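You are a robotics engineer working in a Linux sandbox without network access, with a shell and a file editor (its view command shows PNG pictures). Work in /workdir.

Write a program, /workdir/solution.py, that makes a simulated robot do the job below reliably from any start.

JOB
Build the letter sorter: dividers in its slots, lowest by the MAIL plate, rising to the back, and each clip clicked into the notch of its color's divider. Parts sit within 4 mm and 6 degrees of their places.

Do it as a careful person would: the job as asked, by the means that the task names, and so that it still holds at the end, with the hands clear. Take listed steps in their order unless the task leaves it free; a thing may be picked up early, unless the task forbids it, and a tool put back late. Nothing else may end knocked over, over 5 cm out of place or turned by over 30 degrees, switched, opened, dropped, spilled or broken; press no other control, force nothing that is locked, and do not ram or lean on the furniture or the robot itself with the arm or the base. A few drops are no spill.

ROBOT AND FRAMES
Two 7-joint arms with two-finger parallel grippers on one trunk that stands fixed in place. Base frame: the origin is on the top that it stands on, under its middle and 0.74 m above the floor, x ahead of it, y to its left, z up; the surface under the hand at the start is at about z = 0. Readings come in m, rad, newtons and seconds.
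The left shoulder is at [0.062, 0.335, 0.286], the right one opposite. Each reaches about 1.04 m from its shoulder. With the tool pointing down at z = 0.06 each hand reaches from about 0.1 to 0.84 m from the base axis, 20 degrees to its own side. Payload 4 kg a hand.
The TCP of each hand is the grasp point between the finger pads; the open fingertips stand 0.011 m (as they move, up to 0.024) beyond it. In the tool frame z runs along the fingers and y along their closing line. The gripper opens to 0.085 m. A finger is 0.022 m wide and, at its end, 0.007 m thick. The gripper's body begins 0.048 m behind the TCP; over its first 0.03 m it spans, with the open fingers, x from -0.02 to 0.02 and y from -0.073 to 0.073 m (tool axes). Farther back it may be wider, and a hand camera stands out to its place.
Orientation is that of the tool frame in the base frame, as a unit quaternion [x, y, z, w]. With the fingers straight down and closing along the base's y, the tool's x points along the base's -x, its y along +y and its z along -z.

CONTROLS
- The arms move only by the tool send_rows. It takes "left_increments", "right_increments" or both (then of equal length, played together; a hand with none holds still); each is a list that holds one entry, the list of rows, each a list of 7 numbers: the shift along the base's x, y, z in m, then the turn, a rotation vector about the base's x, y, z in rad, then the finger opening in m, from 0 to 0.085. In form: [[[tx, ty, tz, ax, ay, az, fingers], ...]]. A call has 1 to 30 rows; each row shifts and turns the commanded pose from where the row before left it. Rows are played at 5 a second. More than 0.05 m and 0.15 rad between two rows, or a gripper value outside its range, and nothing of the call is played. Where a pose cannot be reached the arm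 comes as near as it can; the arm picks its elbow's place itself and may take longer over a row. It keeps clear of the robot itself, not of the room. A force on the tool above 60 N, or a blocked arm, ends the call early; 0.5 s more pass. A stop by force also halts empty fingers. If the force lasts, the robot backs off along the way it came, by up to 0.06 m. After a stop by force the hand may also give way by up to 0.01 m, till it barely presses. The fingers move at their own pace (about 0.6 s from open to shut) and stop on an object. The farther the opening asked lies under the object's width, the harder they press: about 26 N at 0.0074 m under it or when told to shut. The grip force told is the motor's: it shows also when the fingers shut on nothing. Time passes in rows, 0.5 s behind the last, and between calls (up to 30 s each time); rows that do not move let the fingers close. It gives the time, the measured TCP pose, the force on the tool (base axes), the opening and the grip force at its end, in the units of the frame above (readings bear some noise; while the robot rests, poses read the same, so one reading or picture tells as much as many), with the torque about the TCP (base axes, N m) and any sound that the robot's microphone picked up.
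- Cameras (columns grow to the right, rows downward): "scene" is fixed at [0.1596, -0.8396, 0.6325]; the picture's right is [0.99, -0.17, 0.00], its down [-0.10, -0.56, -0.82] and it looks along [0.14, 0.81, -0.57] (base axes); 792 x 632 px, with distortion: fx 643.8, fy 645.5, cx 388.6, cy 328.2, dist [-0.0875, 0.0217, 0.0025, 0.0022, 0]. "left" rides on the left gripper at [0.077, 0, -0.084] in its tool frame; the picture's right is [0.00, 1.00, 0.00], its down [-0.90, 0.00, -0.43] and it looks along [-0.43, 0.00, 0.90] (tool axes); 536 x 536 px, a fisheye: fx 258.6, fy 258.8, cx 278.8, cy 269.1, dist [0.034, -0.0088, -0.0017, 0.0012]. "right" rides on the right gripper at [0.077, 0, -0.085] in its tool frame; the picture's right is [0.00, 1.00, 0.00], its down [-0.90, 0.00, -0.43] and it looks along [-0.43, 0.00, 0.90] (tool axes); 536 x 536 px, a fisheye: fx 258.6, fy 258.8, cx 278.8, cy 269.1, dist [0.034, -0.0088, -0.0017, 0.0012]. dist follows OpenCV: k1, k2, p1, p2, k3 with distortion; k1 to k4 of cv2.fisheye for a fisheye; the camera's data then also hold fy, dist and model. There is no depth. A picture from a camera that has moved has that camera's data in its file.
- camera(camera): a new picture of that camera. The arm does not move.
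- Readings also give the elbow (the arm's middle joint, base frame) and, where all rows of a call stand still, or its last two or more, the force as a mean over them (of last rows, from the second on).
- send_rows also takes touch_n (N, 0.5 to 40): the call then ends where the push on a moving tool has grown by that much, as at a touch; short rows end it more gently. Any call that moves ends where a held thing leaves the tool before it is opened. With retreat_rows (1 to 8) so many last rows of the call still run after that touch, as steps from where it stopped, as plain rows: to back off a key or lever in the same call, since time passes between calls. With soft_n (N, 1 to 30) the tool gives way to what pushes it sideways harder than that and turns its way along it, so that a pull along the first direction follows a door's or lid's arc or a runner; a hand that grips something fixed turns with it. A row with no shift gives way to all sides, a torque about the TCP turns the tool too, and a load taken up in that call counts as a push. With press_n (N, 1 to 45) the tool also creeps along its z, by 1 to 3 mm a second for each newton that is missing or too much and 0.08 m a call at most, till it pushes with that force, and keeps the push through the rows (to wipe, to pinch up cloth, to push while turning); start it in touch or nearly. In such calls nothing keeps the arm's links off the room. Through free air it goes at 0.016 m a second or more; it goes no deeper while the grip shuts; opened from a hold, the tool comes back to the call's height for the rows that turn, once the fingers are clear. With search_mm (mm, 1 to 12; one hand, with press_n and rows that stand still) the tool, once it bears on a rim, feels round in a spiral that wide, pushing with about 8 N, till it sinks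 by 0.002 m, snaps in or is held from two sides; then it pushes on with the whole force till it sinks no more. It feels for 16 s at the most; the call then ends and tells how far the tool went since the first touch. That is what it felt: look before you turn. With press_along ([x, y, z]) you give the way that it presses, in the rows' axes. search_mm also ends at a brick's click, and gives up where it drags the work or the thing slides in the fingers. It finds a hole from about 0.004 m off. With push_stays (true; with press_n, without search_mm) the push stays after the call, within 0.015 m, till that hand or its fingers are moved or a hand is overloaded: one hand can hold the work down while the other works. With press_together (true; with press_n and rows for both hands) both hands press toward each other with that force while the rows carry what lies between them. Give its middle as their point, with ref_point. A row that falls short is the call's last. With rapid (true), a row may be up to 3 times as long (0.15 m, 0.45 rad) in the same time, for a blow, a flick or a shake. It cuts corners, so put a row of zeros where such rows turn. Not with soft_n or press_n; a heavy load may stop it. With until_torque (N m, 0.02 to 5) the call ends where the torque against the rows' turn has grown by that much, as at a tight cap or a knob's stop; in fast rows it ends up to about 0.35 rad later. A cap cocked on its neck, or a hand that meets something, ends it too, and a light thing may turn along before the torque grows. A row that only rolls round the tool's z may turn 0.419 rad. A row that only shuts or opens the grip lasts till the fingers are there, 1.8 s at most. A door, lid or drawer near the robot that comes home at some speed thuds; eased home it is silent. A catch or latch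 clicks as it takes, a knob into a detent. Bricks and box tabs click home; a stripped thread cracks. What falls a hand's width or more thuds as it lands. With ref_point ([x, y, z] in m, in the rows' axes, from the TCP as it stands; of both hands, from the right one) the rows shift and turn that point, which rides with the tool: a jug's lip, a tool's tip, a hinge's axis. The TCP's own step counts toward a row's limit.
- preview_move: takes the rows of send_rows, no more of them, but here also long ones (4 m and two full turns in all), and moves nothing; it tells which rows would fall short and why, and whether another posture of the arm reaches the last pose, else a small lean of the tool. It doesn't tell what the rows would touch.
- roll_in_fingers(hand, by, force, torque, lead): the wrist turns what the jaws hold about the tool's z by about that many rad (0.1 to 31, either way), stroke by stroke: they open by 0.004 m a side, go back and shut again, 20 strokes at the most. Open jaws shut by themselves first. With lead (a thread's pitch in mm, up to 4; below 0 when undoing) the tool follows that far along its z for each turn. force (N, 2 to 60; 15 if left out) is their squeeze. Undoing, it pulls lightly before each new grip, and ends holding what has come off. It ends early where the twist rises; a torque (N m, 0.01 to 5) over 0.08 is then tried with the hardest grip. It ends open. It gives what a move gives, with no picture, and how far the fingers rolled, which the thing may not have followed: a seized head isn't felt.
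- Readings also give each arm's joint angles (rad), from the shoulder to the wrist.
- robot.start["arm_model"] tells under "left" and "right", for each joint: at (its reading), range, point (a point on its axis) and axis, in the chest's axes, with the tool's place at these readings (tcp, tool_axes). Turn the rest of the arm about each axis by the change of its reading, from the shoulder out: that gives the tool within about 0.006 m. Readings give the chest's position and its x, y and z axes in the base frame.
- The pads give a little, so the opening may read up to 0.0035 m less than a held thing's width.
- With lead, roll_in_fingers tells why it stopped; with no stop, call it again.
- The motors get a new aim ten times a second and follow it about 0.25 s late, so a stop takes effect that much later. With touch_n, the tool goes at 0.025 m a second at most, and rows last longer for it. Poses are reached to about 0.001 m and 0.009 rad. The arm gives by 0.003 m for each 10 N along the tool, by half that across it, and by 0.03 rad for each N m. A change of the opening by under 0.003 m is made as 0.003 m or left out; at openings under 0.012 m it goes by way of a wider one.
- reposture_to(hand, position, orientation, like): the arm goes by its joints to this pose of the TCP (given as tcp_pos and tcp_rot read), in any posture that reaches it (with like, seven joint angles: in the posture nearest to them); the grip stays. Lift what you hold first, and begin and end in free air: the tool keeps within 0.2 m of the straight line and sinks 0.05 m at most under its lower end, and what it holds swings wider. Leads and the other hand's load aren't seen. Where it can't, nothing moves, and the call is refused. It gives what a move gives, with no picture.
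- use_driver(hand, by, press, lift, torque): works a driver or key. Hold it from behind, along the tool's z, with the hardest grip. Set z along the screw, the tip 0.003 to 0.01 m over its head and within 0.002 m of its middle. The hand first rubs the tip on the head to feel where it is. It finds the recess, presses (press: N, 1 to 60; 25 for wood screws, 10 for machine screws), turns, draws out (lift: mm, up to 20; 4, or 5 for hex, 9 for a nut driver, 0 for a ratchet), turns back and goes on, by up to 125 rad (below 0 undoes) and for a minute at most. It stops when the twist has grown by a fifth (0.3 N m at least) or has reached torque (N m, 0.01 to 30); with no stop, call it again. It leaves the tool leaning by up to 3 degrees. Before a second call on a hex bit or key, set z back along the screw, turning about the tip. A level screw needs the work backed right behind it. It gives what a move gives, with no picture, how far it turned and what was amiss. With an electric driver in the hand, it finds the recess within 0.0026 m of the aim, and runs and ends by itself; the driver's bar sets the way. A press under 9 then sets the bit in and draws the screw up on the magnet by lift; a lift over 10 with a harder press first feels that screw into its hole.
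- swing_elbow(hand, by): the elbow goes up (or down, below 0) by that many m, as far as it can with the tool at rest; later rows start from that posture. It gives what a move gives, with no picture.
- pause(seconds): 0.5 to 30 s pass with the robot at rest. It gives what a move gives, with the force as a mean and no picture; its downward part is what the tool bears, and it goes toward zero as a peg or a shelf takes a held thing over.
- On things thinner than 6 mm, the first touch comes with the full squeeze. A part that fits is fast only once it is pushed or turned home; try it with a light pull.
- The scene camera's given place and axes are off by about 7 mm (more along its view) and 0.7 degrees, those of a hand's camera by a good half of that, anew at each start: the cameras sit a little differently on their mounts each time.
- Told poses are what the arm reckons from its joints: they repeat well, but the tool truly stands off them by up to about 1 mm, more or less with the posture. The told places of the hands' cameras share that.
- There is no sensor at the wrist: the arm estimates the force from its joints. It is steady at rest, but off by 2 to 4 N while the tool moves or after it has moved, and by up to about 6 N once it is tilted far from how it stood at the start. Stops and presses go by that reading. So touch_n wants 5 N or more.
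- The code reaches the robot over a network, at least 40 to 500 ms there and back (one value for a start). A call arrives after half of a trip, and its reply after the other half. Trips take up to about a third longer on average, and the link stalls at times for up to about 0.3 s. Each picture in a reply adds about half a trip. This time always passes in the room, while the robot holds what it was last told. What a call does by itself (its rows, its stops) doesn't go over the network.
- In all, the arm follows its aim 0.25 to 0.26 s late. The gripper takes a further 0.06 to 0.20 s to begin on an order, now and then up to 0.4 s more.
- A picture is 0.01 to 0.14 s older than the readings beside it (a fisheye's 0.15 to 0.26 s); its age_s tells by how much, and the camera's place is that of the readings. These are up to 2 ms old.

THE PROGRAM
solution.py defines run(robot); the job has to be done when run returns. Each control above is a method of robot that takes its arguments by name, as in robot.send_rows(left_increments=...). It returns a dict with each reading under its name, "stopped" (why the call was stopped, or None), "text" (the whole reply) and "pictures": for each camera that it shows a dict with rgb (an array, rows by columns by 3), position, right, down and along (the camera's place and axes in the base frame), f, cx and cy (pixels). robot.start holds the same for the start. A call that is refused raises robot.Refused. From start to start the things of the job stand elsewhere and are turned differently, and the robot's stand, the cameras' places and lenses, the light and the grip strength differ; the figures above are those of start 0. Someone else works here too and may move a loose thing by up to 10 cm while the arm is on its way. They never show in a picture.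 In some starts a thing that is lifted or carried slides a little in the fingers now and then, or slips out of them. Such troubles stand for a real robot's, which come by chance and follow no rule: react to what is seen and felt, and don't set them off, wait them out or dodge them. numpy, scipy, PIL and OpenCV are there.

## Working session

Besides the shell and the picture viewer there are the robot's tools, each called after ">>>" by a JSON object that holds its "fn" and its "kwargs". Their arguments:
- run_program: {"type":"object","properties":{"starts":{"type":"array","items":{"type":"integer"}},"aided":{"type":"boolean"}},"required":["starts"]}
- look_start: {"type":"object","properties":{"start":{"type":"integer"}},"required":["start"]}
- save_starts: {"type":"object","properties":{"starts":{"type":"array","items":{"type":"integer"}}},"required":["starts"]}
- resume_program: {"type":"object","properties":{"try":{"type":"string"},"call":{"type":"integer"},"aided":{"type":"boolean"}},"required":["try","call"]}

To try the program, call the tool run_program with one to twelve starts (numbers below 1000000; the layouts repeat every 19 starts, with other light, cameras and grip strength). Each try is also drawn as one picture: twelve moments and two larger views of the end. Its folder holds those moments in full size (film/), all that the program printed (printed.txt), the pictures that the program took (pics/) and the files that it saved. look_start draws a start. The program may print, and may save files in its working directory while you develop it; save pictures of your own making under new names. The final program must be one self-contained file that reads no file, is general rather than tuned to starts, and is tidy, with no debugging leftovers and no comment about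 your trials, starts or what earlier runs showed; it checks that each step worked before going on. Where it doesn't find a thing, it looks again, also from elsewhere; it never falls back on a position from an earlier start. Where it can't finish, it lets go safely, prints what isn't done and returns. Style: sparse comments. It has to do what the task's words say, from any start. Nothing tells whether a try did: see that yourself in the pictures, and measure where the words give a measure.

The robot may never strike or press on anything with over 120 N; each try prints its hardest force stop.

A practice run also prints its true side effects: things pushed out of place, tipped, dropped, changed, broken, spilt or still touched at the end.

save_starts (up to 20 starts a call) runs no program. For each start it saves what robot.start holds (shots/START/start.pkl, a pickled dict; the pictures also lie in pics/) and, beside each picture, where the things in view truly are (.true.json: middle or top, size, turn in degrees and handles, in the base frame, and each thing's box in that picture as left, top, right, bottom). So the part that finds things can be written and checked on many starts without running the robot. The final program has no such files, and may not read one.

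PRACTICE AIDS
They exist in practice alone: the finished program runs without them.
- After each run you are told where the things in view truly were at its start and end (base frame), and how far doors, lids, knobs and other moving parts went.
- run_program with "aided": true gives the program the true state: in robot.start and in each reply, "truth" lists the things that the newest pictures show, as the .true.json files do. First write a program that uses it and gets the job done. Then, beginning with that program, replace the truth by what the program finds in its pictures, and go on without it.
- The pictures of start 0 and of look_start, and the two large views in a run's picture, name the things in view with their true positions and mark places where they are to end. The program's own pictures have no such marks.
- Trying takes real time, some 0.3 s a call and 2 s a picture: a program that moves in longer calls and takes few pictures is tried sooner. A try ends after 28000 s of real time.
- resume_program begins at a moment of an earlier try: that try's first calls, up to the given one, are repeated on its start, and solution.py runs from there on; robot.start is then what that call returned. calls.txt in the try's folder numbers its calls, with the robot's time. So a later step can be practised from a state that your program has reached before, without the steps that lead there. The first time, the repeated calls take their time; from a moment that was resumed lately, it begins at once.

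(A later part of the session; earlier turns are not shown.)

>>> {"fn": "run_program", "kwargs": {"starts": [56,39,41,42,43,44,46,47], "aided": false}}

```text
start 56: the program ran to its end; ended at 1194 s after 521 calls; force stops 0; side effects: none; picture: runs/033_start56/film.png
truly, at the start (base frame, m): red striped divider middle [0.218, -0.12, 0.038], turned -77.0 degrees; yellow striped divider middle [0.206, 0.295, 0.046], turned -84.0 degrees; green striped divider middle [0.265, 0.301, 0.054], turned -84.0 degrees; blue striped divider middle [0.277, -0.106, 0.062], turned -77.0 degrees; red label clip middle [0.343, -0.149, 0.007], turned 97.0 degrees; yellow label clip middle [0.216, -0.372, 0.013], turned -107.0 degrees; green label clip middle [0.294, -0.34, 0.007], turned -31.0 degrees; blue label clip middle [0.285, -0.245, 0.007], turned -171.0 degrees; button of the rear black pen middle [0.467, -0.334, 0.121], slid to -0.0 (shut 0.0, open 0.006); teal marker cap middle [0.447, -0.328, 0.117], turned -164.0 degrees; button of the blue pen middle [0.473, -0.374, 0.121], slid to -0.0 (shut 0.0, open 0.006); green highlighter cap middle [0.411, -0.345, 0.107], turned -163.0 degrees; button of the front black pen middle [0.402, -0.379, 0.127], slid to -0.0 (shut 0.0, open 0.006); button of the side black pen middle [0.447, -0.397, 0.12], slid to -0.0 (shut 0.0, open 0.006); black pen middle [0.447, -0.364, 0.06], turned 144.0 degrees; black pen middle [0.419, -0.354, 0.063], turned 170.0 degrees
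truly, at the end (base frame, m): red striped divider middle [0.221, 0.088, 0.042], turned -91.0 degrees; yellow striped divider middle [0.249, 0.088, 0.05], turned -91.0 degrees; green striped divider middle [0.277, 0.088, 0.058], turned -91.0 degrees; blue striped divider middle [0.305, 0.088, 0.066], turned -91.0 degrees; red label clip middle [0.221, 0.088, 0.069], turned 89.0 degrees; yellow label clip middle [0.249, 0.088, 0.085], turned 89.0 degrees; green label clip middle [0.277, 0.088, 0.101], turned -91.0 degrees; blue label clip middle [0.305, 0.088, 0.117], turned 89.0 degrees; rose quartz stone middle [0.399, 0.507, 0.063], turned -85.0 degrees; near louvred closet door middle [0.595, 0.729, 0.281], turned to -0.0 degrees (shut 0.0, open 75.0); dried starfish middle [0.334, 0.594, 0.043], turned -42.0 degrees; button of the side black pen middle [0.447, -0.397, 0.12], slid to -0.0 (shut 0.0, open 0.006); navy box lid middle [0.326, 0.566, 0.019], turned -92.0 degrees; button of the front black pen middle [0.402, -0.379, 0.127], slid to -0.0 (shut 0.0, open 0.006); button of the blue pen middle [0.473, -0.374, 0.121], slid to -0.0 (shut 0.0, open 0.006); note sheet middle [0.38, 0.337, 0.0], its own corners [[0.331, 0.413, 0.0], [0.291, 0.321, 0.0], [0.428, 0.261, 0.0], [0.469, 0.352, 0.0]], 100% lying open
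truly, parts that move: button of the rear black pen slides from 0 (shut) to 6 (open) mm: -0 at the start, -0 to -0 on the way, -0 at the end; button of the blue pen slides from 0 (shut) to 6 (open) mm: -0 at the start, -0 to -0 on the way, -0 at the end; button of the front black pen slides from 0 (shut) to 6 (open) mm: -0 at the start, -0 to -0 on the way, -0 at the end; button of the side black pen slides from 0 (shut) to 6 (open) mm: -0 at the start, -0 to -0 on the way, -0 at the end; near louvred closet door turns from 0 (shut) to 75 (open) degrees: -0 at the start, -0 to -0 on the way, -0 at the end
Looking again: the blue clip is not where it was.
The letter sorter is built.

start 39: the program ran to its end; ended at 1173 s after 619 calls; force stops 0; side effects: none; picture: runs/033_start39/film.png
truly, at the start (base frame, m): red striped divider middle [0.19, -0.12, 0.038], turned -79.0 degrees; yellow striped divider middle [0.161, 0.312, 0.046], turned -86.0 degrees; green striped divider middle [0.221, 0.317, 0.054], turned -86.0 degrees; blue striped divider middle [0.249, -0.109, 0.062], turned -79.0 degrees; red label clip middle [0.323, -0.258, 0.007], turned 150.0 degrees; yellow label clip middle [0.187, -0.377, 0.007], turned 96.0 degrees; green label clip middle [0.236, -0.244, 0.007], turned -167.0 degrees; blue label clip middle [0.182, -0.288, 0.007], turned -100.0 degrees; button of the blue pen middle [0.423, -0.374, 0.121], slid to -0.0 (shut 0.0, open 0.006); button of the rear black pen middle [0.417, -0.334, 0.121], slid to -0.0 (shut 0.0, open 0.006); button of the side black pen middle [0.397, -0.397, 0.12], slid to -0.0 (shut 0.0, open 0.006); teal marker cap middle [0.397, -0.328, 0.117], turned -164.0 degrees; button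 of the front black pen middle [0.352, -0.379, 0.127], slid to -0.0 (shut 0.0, open 0.006); water bill envelope middle [0.546, 0.155, 0.021], turned 1.0 degrees; folded receipt middle [0.548, 0.161, 0.022], turned 0.0 degrees; folded reminder middle [0.558, 0.16, 0.025], turned -1.0 degrees
truly, at the end (base frame, m): red striped divider middle [0.17, 0.09, 0.042], turned -90.0 degrees; yellow striped divider middle [0.198, 0.09, 0.05], turned -90.0 degrees; green striped divider middle [0.226, 0.09, 0.058], turned -90.0 degrees; blue striped divider middle [0.254, 0.09, 0.066], turned -90.0 degrees; red label clip middle [0.17, 0.09, 0.069], turned 90.0 degrees; yellow label clip middle [0.198, 0.09, 0.085], turned -90.0 degrees; green label clip middle [0.226, 0.09, 0.101], turned -90.0 degrees; blue label clip middle [0.254, 0.09, 0.117], turned 90.0 degrees; near louvred closet door middle [0.545, 0.729, 0.281], turned to -0.0 degrees (shut 0.0, open 75.0); rose quartz stone middle [0.349, 0.507, 0.063], turned -85.0 degrees; button of the side black pen middle [0.397, -0.397, 0.12], slid to -0.0 (shut 0.0, open 0.006); button of the front black pen middle [0.352, -0.379, 0.127], slid to -0.0 (shut 0.0, open 0.006); labelled envelope middle [0.467, 0.527, 0.001], turned -99.0 degrees; button of the blue pen middle [0.423, -0.374, 0.121], slid to -0.0 (shut 0.0, open 0.006); black pen middle [0.575, 0.53, 0.029], turned -66.0 degrees; dried starfish middle [0.284, 0.594, 0.043], turned -42.0 degrees
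truly, parts that move: button of the blue pen slides from 0 (shut) to 6 (open) mm: -0 at the start, -0 to -0 on the way, -0 at the end; button of the rear black pen slides from 0 (shut) to 6 (open) mm: -0 at the start, -0 to -0 on the way, -0 at the end; button of the side black pen slides from 0 (shut) to 6 (open) mm: -0 at the start, -0 to -0 on the way, -0 at the end; button of the front black pen slides from 0 (shut) to 6 (open) mm: -0 at the start, -0 to -0 on the way, -0 at the end; near louvred closet door turns from 0 (shut) to 75 (open) degrees: -0 at the start, -0 to -0 on the way, -0 at the end; top pages of the notebook turns from 0 (shut) to 178 (open) degrees: -0 at the start, -0 to -0 on the way, -0 at the end
Looking again: the green divider slipped out of the fingers.
The letter sorter is built.

start 41: the program ran to its end; ended at 1178 s after 606 calls; force stops 0; side effects: none; picture: runs/033_start41/film.png
truly, at the start (base frame, m): red striped divider middle [0.281, -0.176, 0.038], turned -88.0 degrees; yellow striped divider middle [0.208, 0.255, 0.046], turned -85.0 degrees; green striped divider middle [0.268, 0.26, 0.054], turned -85.0 degrees; blue striped divider middle [0.34, -0.173, 0.062], turned -88.0 degrees; red label clip middle [0.33, -0.308, 0.007], turned -108.0 degrees; yellow label clip middle [0.279, -0.375, 0.007], turned -121.0 degrees; green label clip middle [0.207, -0.411, 0.007], turned 53.0 degrees; blue label clip middle [0.207, -0.286, 0.013], turned -63.0 degrees; button of the front black pen middle [0.402, -0.429, 0.127], slid to -0.0 (shut 0.0, open 0.006); button of the side black pen middle [0.447, -0.447, 0.12], slid to -0.0 (shut 0.0, open 0.006); button of the blue pen middle [0.473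, -0.424, 0.121], slid to -0.0 (shut 0.0, open 0.006); button of the rear black pen middle [0.467, -0.384, 0.121], slid to -0.0 (shut 0.0, open 0.006); teal marker cap middle [0.447, -0.378, 0.117], turned -164.0 degrees; green highlighter cap middle [0.411, -0.395, 0.107], turned -163.0 degrees; blue pen middle [0.437, -0.422, 0.061], turned 152.0 degrees; black pen middle [0.427, -0.416, 0.06], turned 151.0 degrees
truly, at the end (base frame, m): red striped divider middle [0.22, 0.04, 0.042], turned -90.0 degrees; yellow striped divider middle [0.248, 0.04, 0.05], turned -90.0 degrees; green striped divider middle [0.276, 0.04, 0.058], turned -90.0 degrees; blue striped divider middle [0.304, 0.04, 0.066], turned -90.0 degrees; red label clip middle [0.22, 0.04, 0.069], turned -90.0 degrees; yellow label clip middle [0.248, 0.04, 0.085], turned 90.0 degrees; green label clip middle [0.276, 0.04, 0.101], turned 90.0 degrees; blue label clip middle [0.304, 0.04, 0.117], turned -90.0 degrees; near louvred closet door middle [0.595, 0.679, 0.281], turned to -0.0 degrees (shut 0.0, open 75.0); rose quartz stone middle [0.399, 0.457, 0.063], turned -85.0 degrees; button of the front black pen middle [0.402, -0.429, 0.127], slid to -0.0 (shut 0.0, open 0.006); button of the side black pen middle [0.447, -0.447, 0.12], slid to -0.0 (shut 0.0, open 0.006); dried starfish middle [0.334, 0.544, 0.043], turned -42.0 degrees; navy box lid middle [0.326, 0.516, 0.019], turned -92.0 degrees; button of the blue pen middle [0.473, -0.424, 0.121], slid to -0.0 (shut 0.0, open 0.006); green highlighter cap middle [0.411, -0.395, 0.107], turned -163.0 degrees
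truly, parts that move: button of the front black pen slides from 0 (shut) to 6 (open) mm: -0 at the start, -0 to -0 on the way, -0 at the end; button of the side black pen slides from 0 (shut) to 6 (open) mm: -0 at the start, -0 to -0 on the way, -0 at the end; button of the blue pen slides from 0 (shut) to 6 (open) mm: -0 at the start, -0 to -0 on the way, -0 at the end; button of the rear black pen slides from 0 (shut) to 6 (open) mm: -0 at the start, -0 to -0 on the way, -0 at the end; near louvred closet door turns from 0 (shut) to 75 (open) degrees: -0 at the start, -0 to -0 on the way, -0 at the end
Looking again: the red clip is not where it was.
The letter sorter is built.

start 42: the program ran to its end; ended at 1120 s after 560 calls; force stops 0; side effects: none; picture: runs/033_start42/film.png
truly, at the start (base frame, m): red striped divider middle [0.248, -0.053, 0.038], turned -55.0 degrees; yellow striped divider middle [0.211, 0.434, 0.046], turned -94.0 degrees; green striped divider middle [0.271, 0.43, 0.054], turned -94.0 degrees; blue striped divider middle [0.297, -0.018, 0.062], turned -55.0 degrees; red label clip middle [0.312, -0.175, 0.007], turned 168.0 degrees; yellow label clip middle [0.221, -0.286, 0.007], turned -97.0 degrees; green label clip middle [0.333, -0.232, 0.007], turned 91.0 degrees; blue label clip middle [0.247, -0.217, 0.007], turned 160.0 degrees; teal marker cap middle [0.447, -0.228, 0.117], turned -164.0 degrees; button of the rear black pen middle [0.467, -0.234, 0.121], slid to -0.0 (shut 0.0, open 0.006); green highlighter cap middle [0.411, -0.245, 0.107], turned -163.0 degrees; button of the front black pen middle [0.402, -0.279, 0.127], slid to -0.0 (shut 0.0, open 0.006); button of the blue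 pen middle [0.473, -0.274, 0.121], slid to -0.0 (shut 0.0, open 0.006); button of the side black pen middle [0.447, -0.297, 0.12], slid to -0.0 (shut 0.0, open 0.006); black pen middle [0.419, -0.254, 0.063], turned 170.0 degrees; black pen middle [0.447, -0.264, 0.06], turned 144.0 degrees
truly, at the end (base frame, m): red striped divider middle [0.222, 0.189, 0.042], turned -90.0 degrees; yellow striped divider middle [0.25, 0.189, 0.05], turned 90.0 degrees; green striped divider middle [0.278, 0.189, 0.058], turned 90.0 degrees; blue striped divider middle [0.306, 0.188, 0.066], turned -90.0 degrees; red label clip middle [0.222, 0.189, 0.069], turned -90.0 degrees; yellow label clip middle [0.25, 0.189, 0.085], turned -90.0 degrees; green label clip middle [0.278, 0.189, 0.101], turned -90.0 degrees; blue label clip middle [0.306, 0.188, 0.117], turned -90.0 degrees; rose quartz stone middle [0.398, 0.607, 0.063], turned -85.0 degrees; note sheet middle [0.38, 0.437, 0.0], its own corners [[0.331, 0.513, 0.0], [0.291, 0.421, 0.0], [0.428, 0.361, 0.0], [0.469, 0.453, 0.0]], 100% lying open; shredder switch middle [0.16, -0.883, 0.352], slid to 0.0 (shut 0.0, open 0.036); paper shredder middle [0.235, -0.9, 0.173], turned -90.0 degrees; divider holder middle [0.24, 0.432, 0.01], turned -94.0 degrees; navy box lid middle [0.326, 0.666, 0.019], turned -92.0 degrees; near louvred closet door middle [0.595, 0.829, 0.281], turned to -0.0 degrees (shut 0.0, open 75.0); labelled envelope middle [0.517, 0.627, 0.001], turned -99.0 degrees
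truly, parts that move: button of the rear black pen slides from 0 (shut) to 6 (open) mm: -0 at the start, -0 to -0 on the way, -0 at the end; button of the front black pen slides from 0 (shut) to 6 (open) mm: -0 at the start, -0 to -0 on the way, -0 at the end; button of the blue pen slides from 0 (shut) to 6 (open) mm: -0 at the start, -0 to -0 on the way, -0 at the end; button of the side black pen slides from 0 (shut) to 6 (open) mm: -0 at the start, -0 to -0 on the way, -0 at the end; near louvred closet door turns from 0 (shut) to 75 (open) degrees: -0 at the start, -0 to -0 on the way, -0 at the end; shredder switch slides from 0 (shut) to 36 (open) mm: 0 at the start, 0 to 0 on the way, 0 at the end
The letter sorter is built.

start 43: the program ran to its end; ended at 1351 s after 618 calls; force stops 0; side effects: none; picture: runs/033_start43/film.png
truly, at the start (base frame, m): red striped divider middle [0.217, -0.17, 0.038], turned -90.0 degrees; yellow striped divider middle [0.206, 0.261, 0.046], turned -86.0 degrees; green striped divider middle [0.266, 0.266, 0.054], turned -86.0 degrees; blue striped divider middle [0.277, -0.17, 0.062], turned -90.0 degrees; red label clip middle [0.339, -0.232, 0.007], turned -162.0 degrees; yellow label clip middle [0.263, -0.408, 0.007], turned 98.0 degrees; green label clip middle [0.355, -0.372, 0.007], turned -152.0 degrees; blue label clip middle [0.315, -0.303, 0.007], turned -140.0 degrees; button of the front black pen middle [0.402, -0.429, 0.127], slid to -0.0 (shut 0.0, open 0.006); teal marker cap middle [0.447, -0.378, 0.117], turned -164.0 degrees; green highlighter cap middle [0.411, -0.395, 0.107], turned -163.0 degrees; button of the rear black pen middle [0.467, -0.384, 0.121],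 slid to -0.0 (shut 0.0, open 0.006); button of the side black pen middle [0.447, -0.447, 0.12], slid to -0.0 (shut 0.0, open 0.006); button of the blue pen middle [0.473, -0.424, 0.121], slid to -0.0 (shut 0.0, open 0.006); black pen middle [0.419, -0.404, 0.063], turned 170.0 degrees; black pen middle [0.427, -0.416, 0.06], turned 151.0 degrees
truly, at the end (base frame, m): red striped divider middle [0.221, 0.034, 0.042], turned -89.0 degrees; yellow striped divider middle [0.249, 0.035, 0.05], turned -89.0 degrees; green striped divider middle [0.277, 0.035, 0.058], turned -89.0 degrees; blue striped divider middle [0.305, 0.035, 0.066], turned -89.0 degrees; red label clip middle [0.221, 0.034, 0.069], turned 91.0 degrees; yellow label clip middle [0.249, 0.035, 0.085], turned -89.0 degrees; green label clip middle [0.277, 0.035, 0.101], turned -89.0 degrees; blue label clip middle [0.305, 0.035, 0.117], turned -89.0 degrees; near louvred closet door middle [0.595, 0.679, 0.281], turned to -0.0 degrees (shut 0.0, open 75.0); rose quartz stone middle [0.399, 0.457, 0.063], turned -85.0 degrees; button of the front black pen middle [0.402, -0.429, 0.127], slid to -0.0 (shut 0.0, open 0.006); button of the side black pen middle [0.447, -0.447, 0.12], slid to -0.0 (shut 0.0, open 0.006); dried starfish middle [0.334, 0.544, 0.043], turned -42.0 degrees; navy box lid middle [0.326, 0.516, 0.019], turned -92.0 degrees; button of the blue pen middle [0.473, -0.424, 0.121], slid to -0.0 (shut 0.0, open 0.006); green highlighter cap middle [0.411, -0.395, 0.107], turned -163.0 degrees
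truly, parts that move: button of the front black pen slides from 0 (shut) to 6 (open) mm: -0 at the start, -0 to -0 on the way, -0 at the end; button of the rear black pen slides from 0 (shut) to 6 (open) mm: -0 at the start, -0 to -0 on the way, -0 at the end; button of the side black pen slides from 0 (shut) to 6 (open) mm: -0 at the start, -0 to -0 on the way, -0 at the end; button of the blue pen slides from 0 (shut) to 6 (open) mm: -0 at the start, -0 to -0 on the way, -0 at the end; near louvred closet door turns from 0 (shut) to 75 (open) degrees: -0 at the start, -0 to -0 on the way, -0 at the end; top pages of the notebook turns from 0 (shut) to 178 (open) degrees: -0 at the start, -0 to -0 on the way, -0 at the end
Looking again: the blue clip slipped out of the fingers.
The letter sorter is built.

start 44: the program ran to its end; ended at 1069 s after 568 calls; force stops 0; side effects: none; picture: runs/033_start44/film.png
truly, at the start (base frame, m): red striped divider middle [0.205, -0.066, 0.038], turned -86.0 degrees; yellow striped divider middle [0.215, 0.355, 0.046], turned -90.0 degrees; green striped divider middle [0.275, 0.355, 0.054], turned -90.0 degrees; blue striped divider middle [0.265, -0.062, 0.062], turned -86.0 degrees; red label clip middle [0.312, -0.186, 0.007], turned -151.0 degrees; yellow label clip middle [0.334, -0.399, 0.007], turned 60.0 degrees; green label clip middle [0.21, -0.309, 0.007], turned 0.0 degrees; blue label clip middle [0.23, -0.238, 0.007], turned -35.0 degrees; button of the rear black pen middle [0.467, -0.284, 0.121], slid to -0.0 (shut 0.0, open 0.006); teal marker cap middle [0.447, -0.278, 0.117], turned -164.0 degrees; button of the blue pen middle [0.473, -0.324, 0.121], slid to -0.0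 (shut 0.0, open 0.006); button of the front black pen middle [0.402, -0.329, 0.127], slid to -0.0 (shut 0.0, open 0.006); button of the side black pen middle [0.447, -0.347, 0.12], slid to -0.0 (shut 0.0, open 0.006); green highlighter cap middle [0.411, -0.295, 0.107], turned -163.0 degrees; black pen middle [0.447, -0.314, 0.06], turned 144.0 degrees; black pen middle [0.419, -0.304, 0.063], turned 170.0 degrees
truly, at the end (base frame, m): red striped divider middle [0.218, 0.144, 0.042], turned -91.0 degrees; yellow striped divider middle [0.246, 0.144, 0.05], turned -90.0 degrees; green striped divider middle [0.274, 0.143, 0.058], turned -91.0 degrees; blue striped divider middle [0.302, 0.143, 0.066], turned -91.0 degrees; red label clip middle [0.218, 0.144, 0.069], turned -91.0 degrees; yellow label clip middle [0.246, 0.144, 0.085], turned 89.0 degrees; green label clip middle [0.274, 0.143, 0.101], turned 89.0 degrees; blue label clip middle [0.302, 0.143, 0.117], turned 90.0 degrees; rose quartz stone middle [0.399, 0.557, 0.063], turned -85.0 degrees; near louvred closet door middle [0.595, 0.779, 0.281], turned to -0.0 degrees (shut 0.0, open 75.0); note sheet middle [0.38, 0.387, 0.0], its own corners [[0.331, 0.463, 0.0], [0.291, 0.371, 0.0], [0.428, 0.311, 0.0], [0.469, 0.402, 0.0]], 100% lying open; navy box lid middle [0.326, 0.616, 0.019], turned -92.0 degrees; dried starfish middle [0.334, 0.644, 0.043], turned -42.0 degrees; button of the side black pen middle [0.447, -0.347, 0.12], slid to -0.0 (shut 0.0, open 0.006); labelled envelope middle [0.517, 0.577, 0.001], turned -99.0 degrees; button of the front black pen middle [0.402, -0.329, 0.127], slid to -0.0 (shut 0.0, open 0.006)
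truly, parts that move: button of the rear black pen slides from 0 (shut) to 6 (open) mm: -0 at the start, -0 to -0 on the way, -0 at the end; button of the blue pen slides from 0 (shut) to 6 (open) mm: -0 at the start, -0 to -0 on the way, -0 at the end; button of the front black pen slides from 0 (shut) to 6 (open) mm: -0 at the start, -0 to -0 on the way, -0 at the end; button of the side black pen slides from 0 (shut) to 6 (open) mm: -0 at the start, -0 to -0 on the way, -0 at the end; near louvred closet door turns from 0 (shut) to 75 (open) degrees: -0 at the start, -0 to -0 on the way, -0 at the end
The letter sorter is built.

start 46: the program ran to its end; ended at 1241 s after 607 calls; force stops 0; side effects: none; picture: runs/033_start46/film.png
truly, at the start (base frame, m): red striped divider middle [0.198, -0.172, 0.038], turned -72.0 degrees; yellow striped divider middle [0.162, 0.262, 0.046], turned -87.0 degrees; green striped divider middle [0.222, 0.266, 0.054], turned -87.0 degrees; blue striped divider middle [0.255, -0.154, 0.062], turned -72.0 degrees; red label clip middle [0.275, -0.352, 0.007], turned -162.0 degrees; yellow label clip middle [0.209, -0.486, 0.007], turned 175.0 degrees; green label clip middle [0.26, -0.43, 0.007], turned 63.0 degrees; blue label clip middle [0.175, -0.294, 0.007], turned -92.0 degrees; button of the side black pen middle [0.397, -0.447, 0.12], slid to -0.0 (shut 0.0, open 0.006); button of the blue pen middle [0.423, -0.424, 0.121], slid to -0.0 (shut 0.0, open 0.006); button of the front black pen middle [0.352, -0.429, 0.127], slid to -0.0 (shut 0.0, open 0.006); button of the rear black pen middle [0.417, -0.384, 0.121], slid to -0.0 (shut 0.0, open 0.006); teal marker cap middle [0.397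, -0.378, 0.117], turned -164.0 degrees; blue pen middle [0.387, -0.422, 0.061], turned 152.0 degrees; green highlighter cap middle [0.361, -0.395, 0.107], turned -163.0 degrees; black pen middle [0.397, -0.414, 0.06], turned 144.0 degrees
truly, at the end (base frame, m): red striped divider middle [0.17, 0.039, 0.042], turned -90.0 degrees; yellow striped divider middle [0.198, 0.039, 0.05], turned -90.0 degrees; green striped divider middle [0.226, 0.04, 0.058], turned -90.0 degrees; blue striped divider middle [0.254, 0.039, 0.066], turned -90.0 degrees; red label clip middle [0.17, 0.039, 0.069], turned -90.0 degrees; yellow label clip middle [0.198, 0.039, 0.085], turned 90.0 degrees; green label clip middle [0.226, 0.04, 0.101], turned 90.0 degrees; blue label clip middle [0.254, 0.039, 0.117], turned 90.0 degrees; near louvred closet door middle [0.545, 0.679, 0.281], turned to -0.0 degrees (shut 0.0, open 75.0); rose quartz stone middle [0.349, 0.457, 0.063], turned -85.0 degrees; button of the side black pen middle [0.397, -0.447, 0.12], slid to -0.0 (shut 0.0, open 0.006); button of the front black pen middle [0.352, -0.429, 0.127], slid to -0.0 (shut 0.0, open 0.006); button of the blue pen middle [0.423, -0.424, 0.121], slid to -0.0 (shut 0.0, open 0.006); dried starfish middle [0.284, 0.544, 0.043], turned -42.0 degrees; labelled envelope middle [0.467, 0.477, 0.001], turned -99.0 degrees; navy box lid middle [0.276, 0.516, 0.019], turned -92.0 degrees
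truly, parts that move: button of the side black pen slides from 0 (shut) to 6 (open) mm: -0 at the start, -0 to -0 on the way, -0 at the end; button of the blue pen slides from 0 (shut) to 6 (open) mm: -0 at the start, -0 to -0 on the way, -0 at the end; button of the front black pen slides from 0 (shut) to 6 (open) mm: -0 at the start, -0 to -0 on the way, -0 at the end; button of the rear black pen slides from 0 (shut) to 6 (open) mm: -0 at the start, -0 to -0 on the way, -0 at the end; near louvred closet door turns from 0 (shut) to 75 (open) degrees: -0 at the start, -0 to -0 on the way, -0 at the end; top pages of the notebook turns from 0 (shut) to 178 (open) degrees: -0 at the start, -0 to -0 on the way, -0 at the end; closet side desk drawer slides from 0 (shut) to 300 (open) mm: 0 at the start, 0 to 0 on the way, 0 at the end
Looking again: the red clip is not where it was.
The letter sorter is built.

start 47: the program ran to its end; ended at 937 s after 482 calls; force stops 0; side effects: none; picture: runs/033_start47/film.png
truly, at the start (base frame, m): red striped divider middle [0.264, -0.111, 0.038], turned -85.0 degrees; yellow striped divider middle [0.215, 0.305, 0.046], turned -90.0 degrees; green striped divider middle [0.275, 0.305, 0.054], turned -90.0 degrees; blue striped divider middle [0.324, -0.105, 0.062], turned -85.0 degrees; red label clip middle [0.351, -0.299, 0.007], turned 33.0 degrees; yellow label clip middle [0.287, -0.262, 0.013], turned -107.0 degrees; green label clip middle [0.251, -0.326, 0.007], turned -11.0 degrees; blue label clip middle [0.226, -0.27, 0.013], turned -100.0 degrees; button of the rear black pen middle [0.467, -0.334, 0.121], slid to -0.0 (shut 0.0, open 0.006); teal marker cap middle [0.447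, -0.328, 0.117], turned -164.0 degrees; button of the blue pen middle [0.473, -0.374, 0.121], slid to -0.0 (shut 0.0, open 0.006); button of the front black pen middle [0.402, -0.379, 0.127], slid to -0.0 (shut 0.0, open 0.006); green highlighter cap middle [0.411, -0.345, 0.107], turned -163.0 degrees; button of the side black pen middle [0.447, -0.397, 0.12], slid to -0.0 (shut 0.0, open 0.006); black pen middle [0.419, -0.354, 0.063], turned 170.0 degrees; black pen middle [0.447, -0.364, 0.06], turned 144.0 degrees
truly, at the end (base frame, m): red striped divider middle [0.222, 0.089, 0.042], turned -91.0 degrees; yellow striped divider middle [0.25, 0.088, 0.05], turned -91.0 degrees; green striped divider middle [0.277, 0.088, 0.058], turned -91.0 degrees; blue striped divider middle [0.306, 0.088, 0.066], turned -91.0 degrees; red label clip middle [0.222, 0.089, 0.069], turned 88.0 degrees; yellow label clip middle [0.25, 0.088, 0.085], turned -91.0 degrees; green label clip middle [0.277, 0.088, 0.101], turned 89.0 degrees; blue label clip middle [0.306, 0.088, 0.117], turned -92.0 degrees; rose quartz stone middle [0.399, 0.507, 0.063], turned -85.0 degrees; near louvred closet door middle [0.595, 0.729, 0.281], turned to -0.0 degrees (shut 0.0, open 75.0); dried starfish middle [0.334, 0.594, 0.043], turned -42.0 degrees; navy box lid middle [0.326, 0.566, 0.019], turned -92.0 degrees; button of the side black pen middle [0.447, -0.397, 0.12], slid to -0.0 (shut 0.0, open 0.006); button of the front black pen middle [0.402, -0.379, 0.127], slid to -0.0 (shut 0.0, open 0.006); button of the blue pen middle [0.473, -0.374, 0.121], slid to -0.0 (shut 0.0, open 0.006); note sheet middle [0.38, 0.337, 0.0], its own corners [[0.331, 0.413, 0.0], [0.291, 0.321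, 0.0], [0.428, 0.261, 0.0], [0.469, 0.352, 0.0]], 100% lying open
truly, parts that move: button of the rear black pen slides from 0 (shut) to 6 (open) mm: -0 at the start, -0 to -0 on the way, -0 at the end; button of the blue pen slides from 0 (shut) to 6 (open) mm: -0 at the start, -0 to -0 on the way, -0 at the end; button of the front black pen slides from 0 (shut) to 6 (open) mm: -0 at the start, -0 to -0 on the way, -0 at the end; button of the side black pen slides from 0 (shut) to 6 (open) mm: -0 at the start, -0 to -0 on the way, -0 at the end; near louvred closet door turns from 0 (shut) to 75 (open) degrees: -0 at the start, -0 to -0 on the way, -0 at the end
The letter sorter is built.
```

```bash
cd /workdir && md5sum solution.py bak/solution_final_A.py && ls runs | tail -10 && for s in 39 43; do echo "== $s"; cat runs/033_start$s/printed.txt; grep -n -i -E "thud|drop|slip|left the|fell" runs/033_start$s/calls.txt | cut -c1-220 | head; done
```

```text
5ccc2926df424549391bf8455adea96f  solution.py
5ccc2926df424549391bf8455adea96f  bak/solution_final_A.py
032_start45
032_start49
033_start39
033_start41
033_start42
033_start43
033_start44
033_start46
033_start47
033_start56
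== 39
Looking again: the green divider slipped out of the fingers.
The letter sorter is built.
== 43
Looking again: the blue clip slipped out of the fingers.
The letter sorter is built.
```

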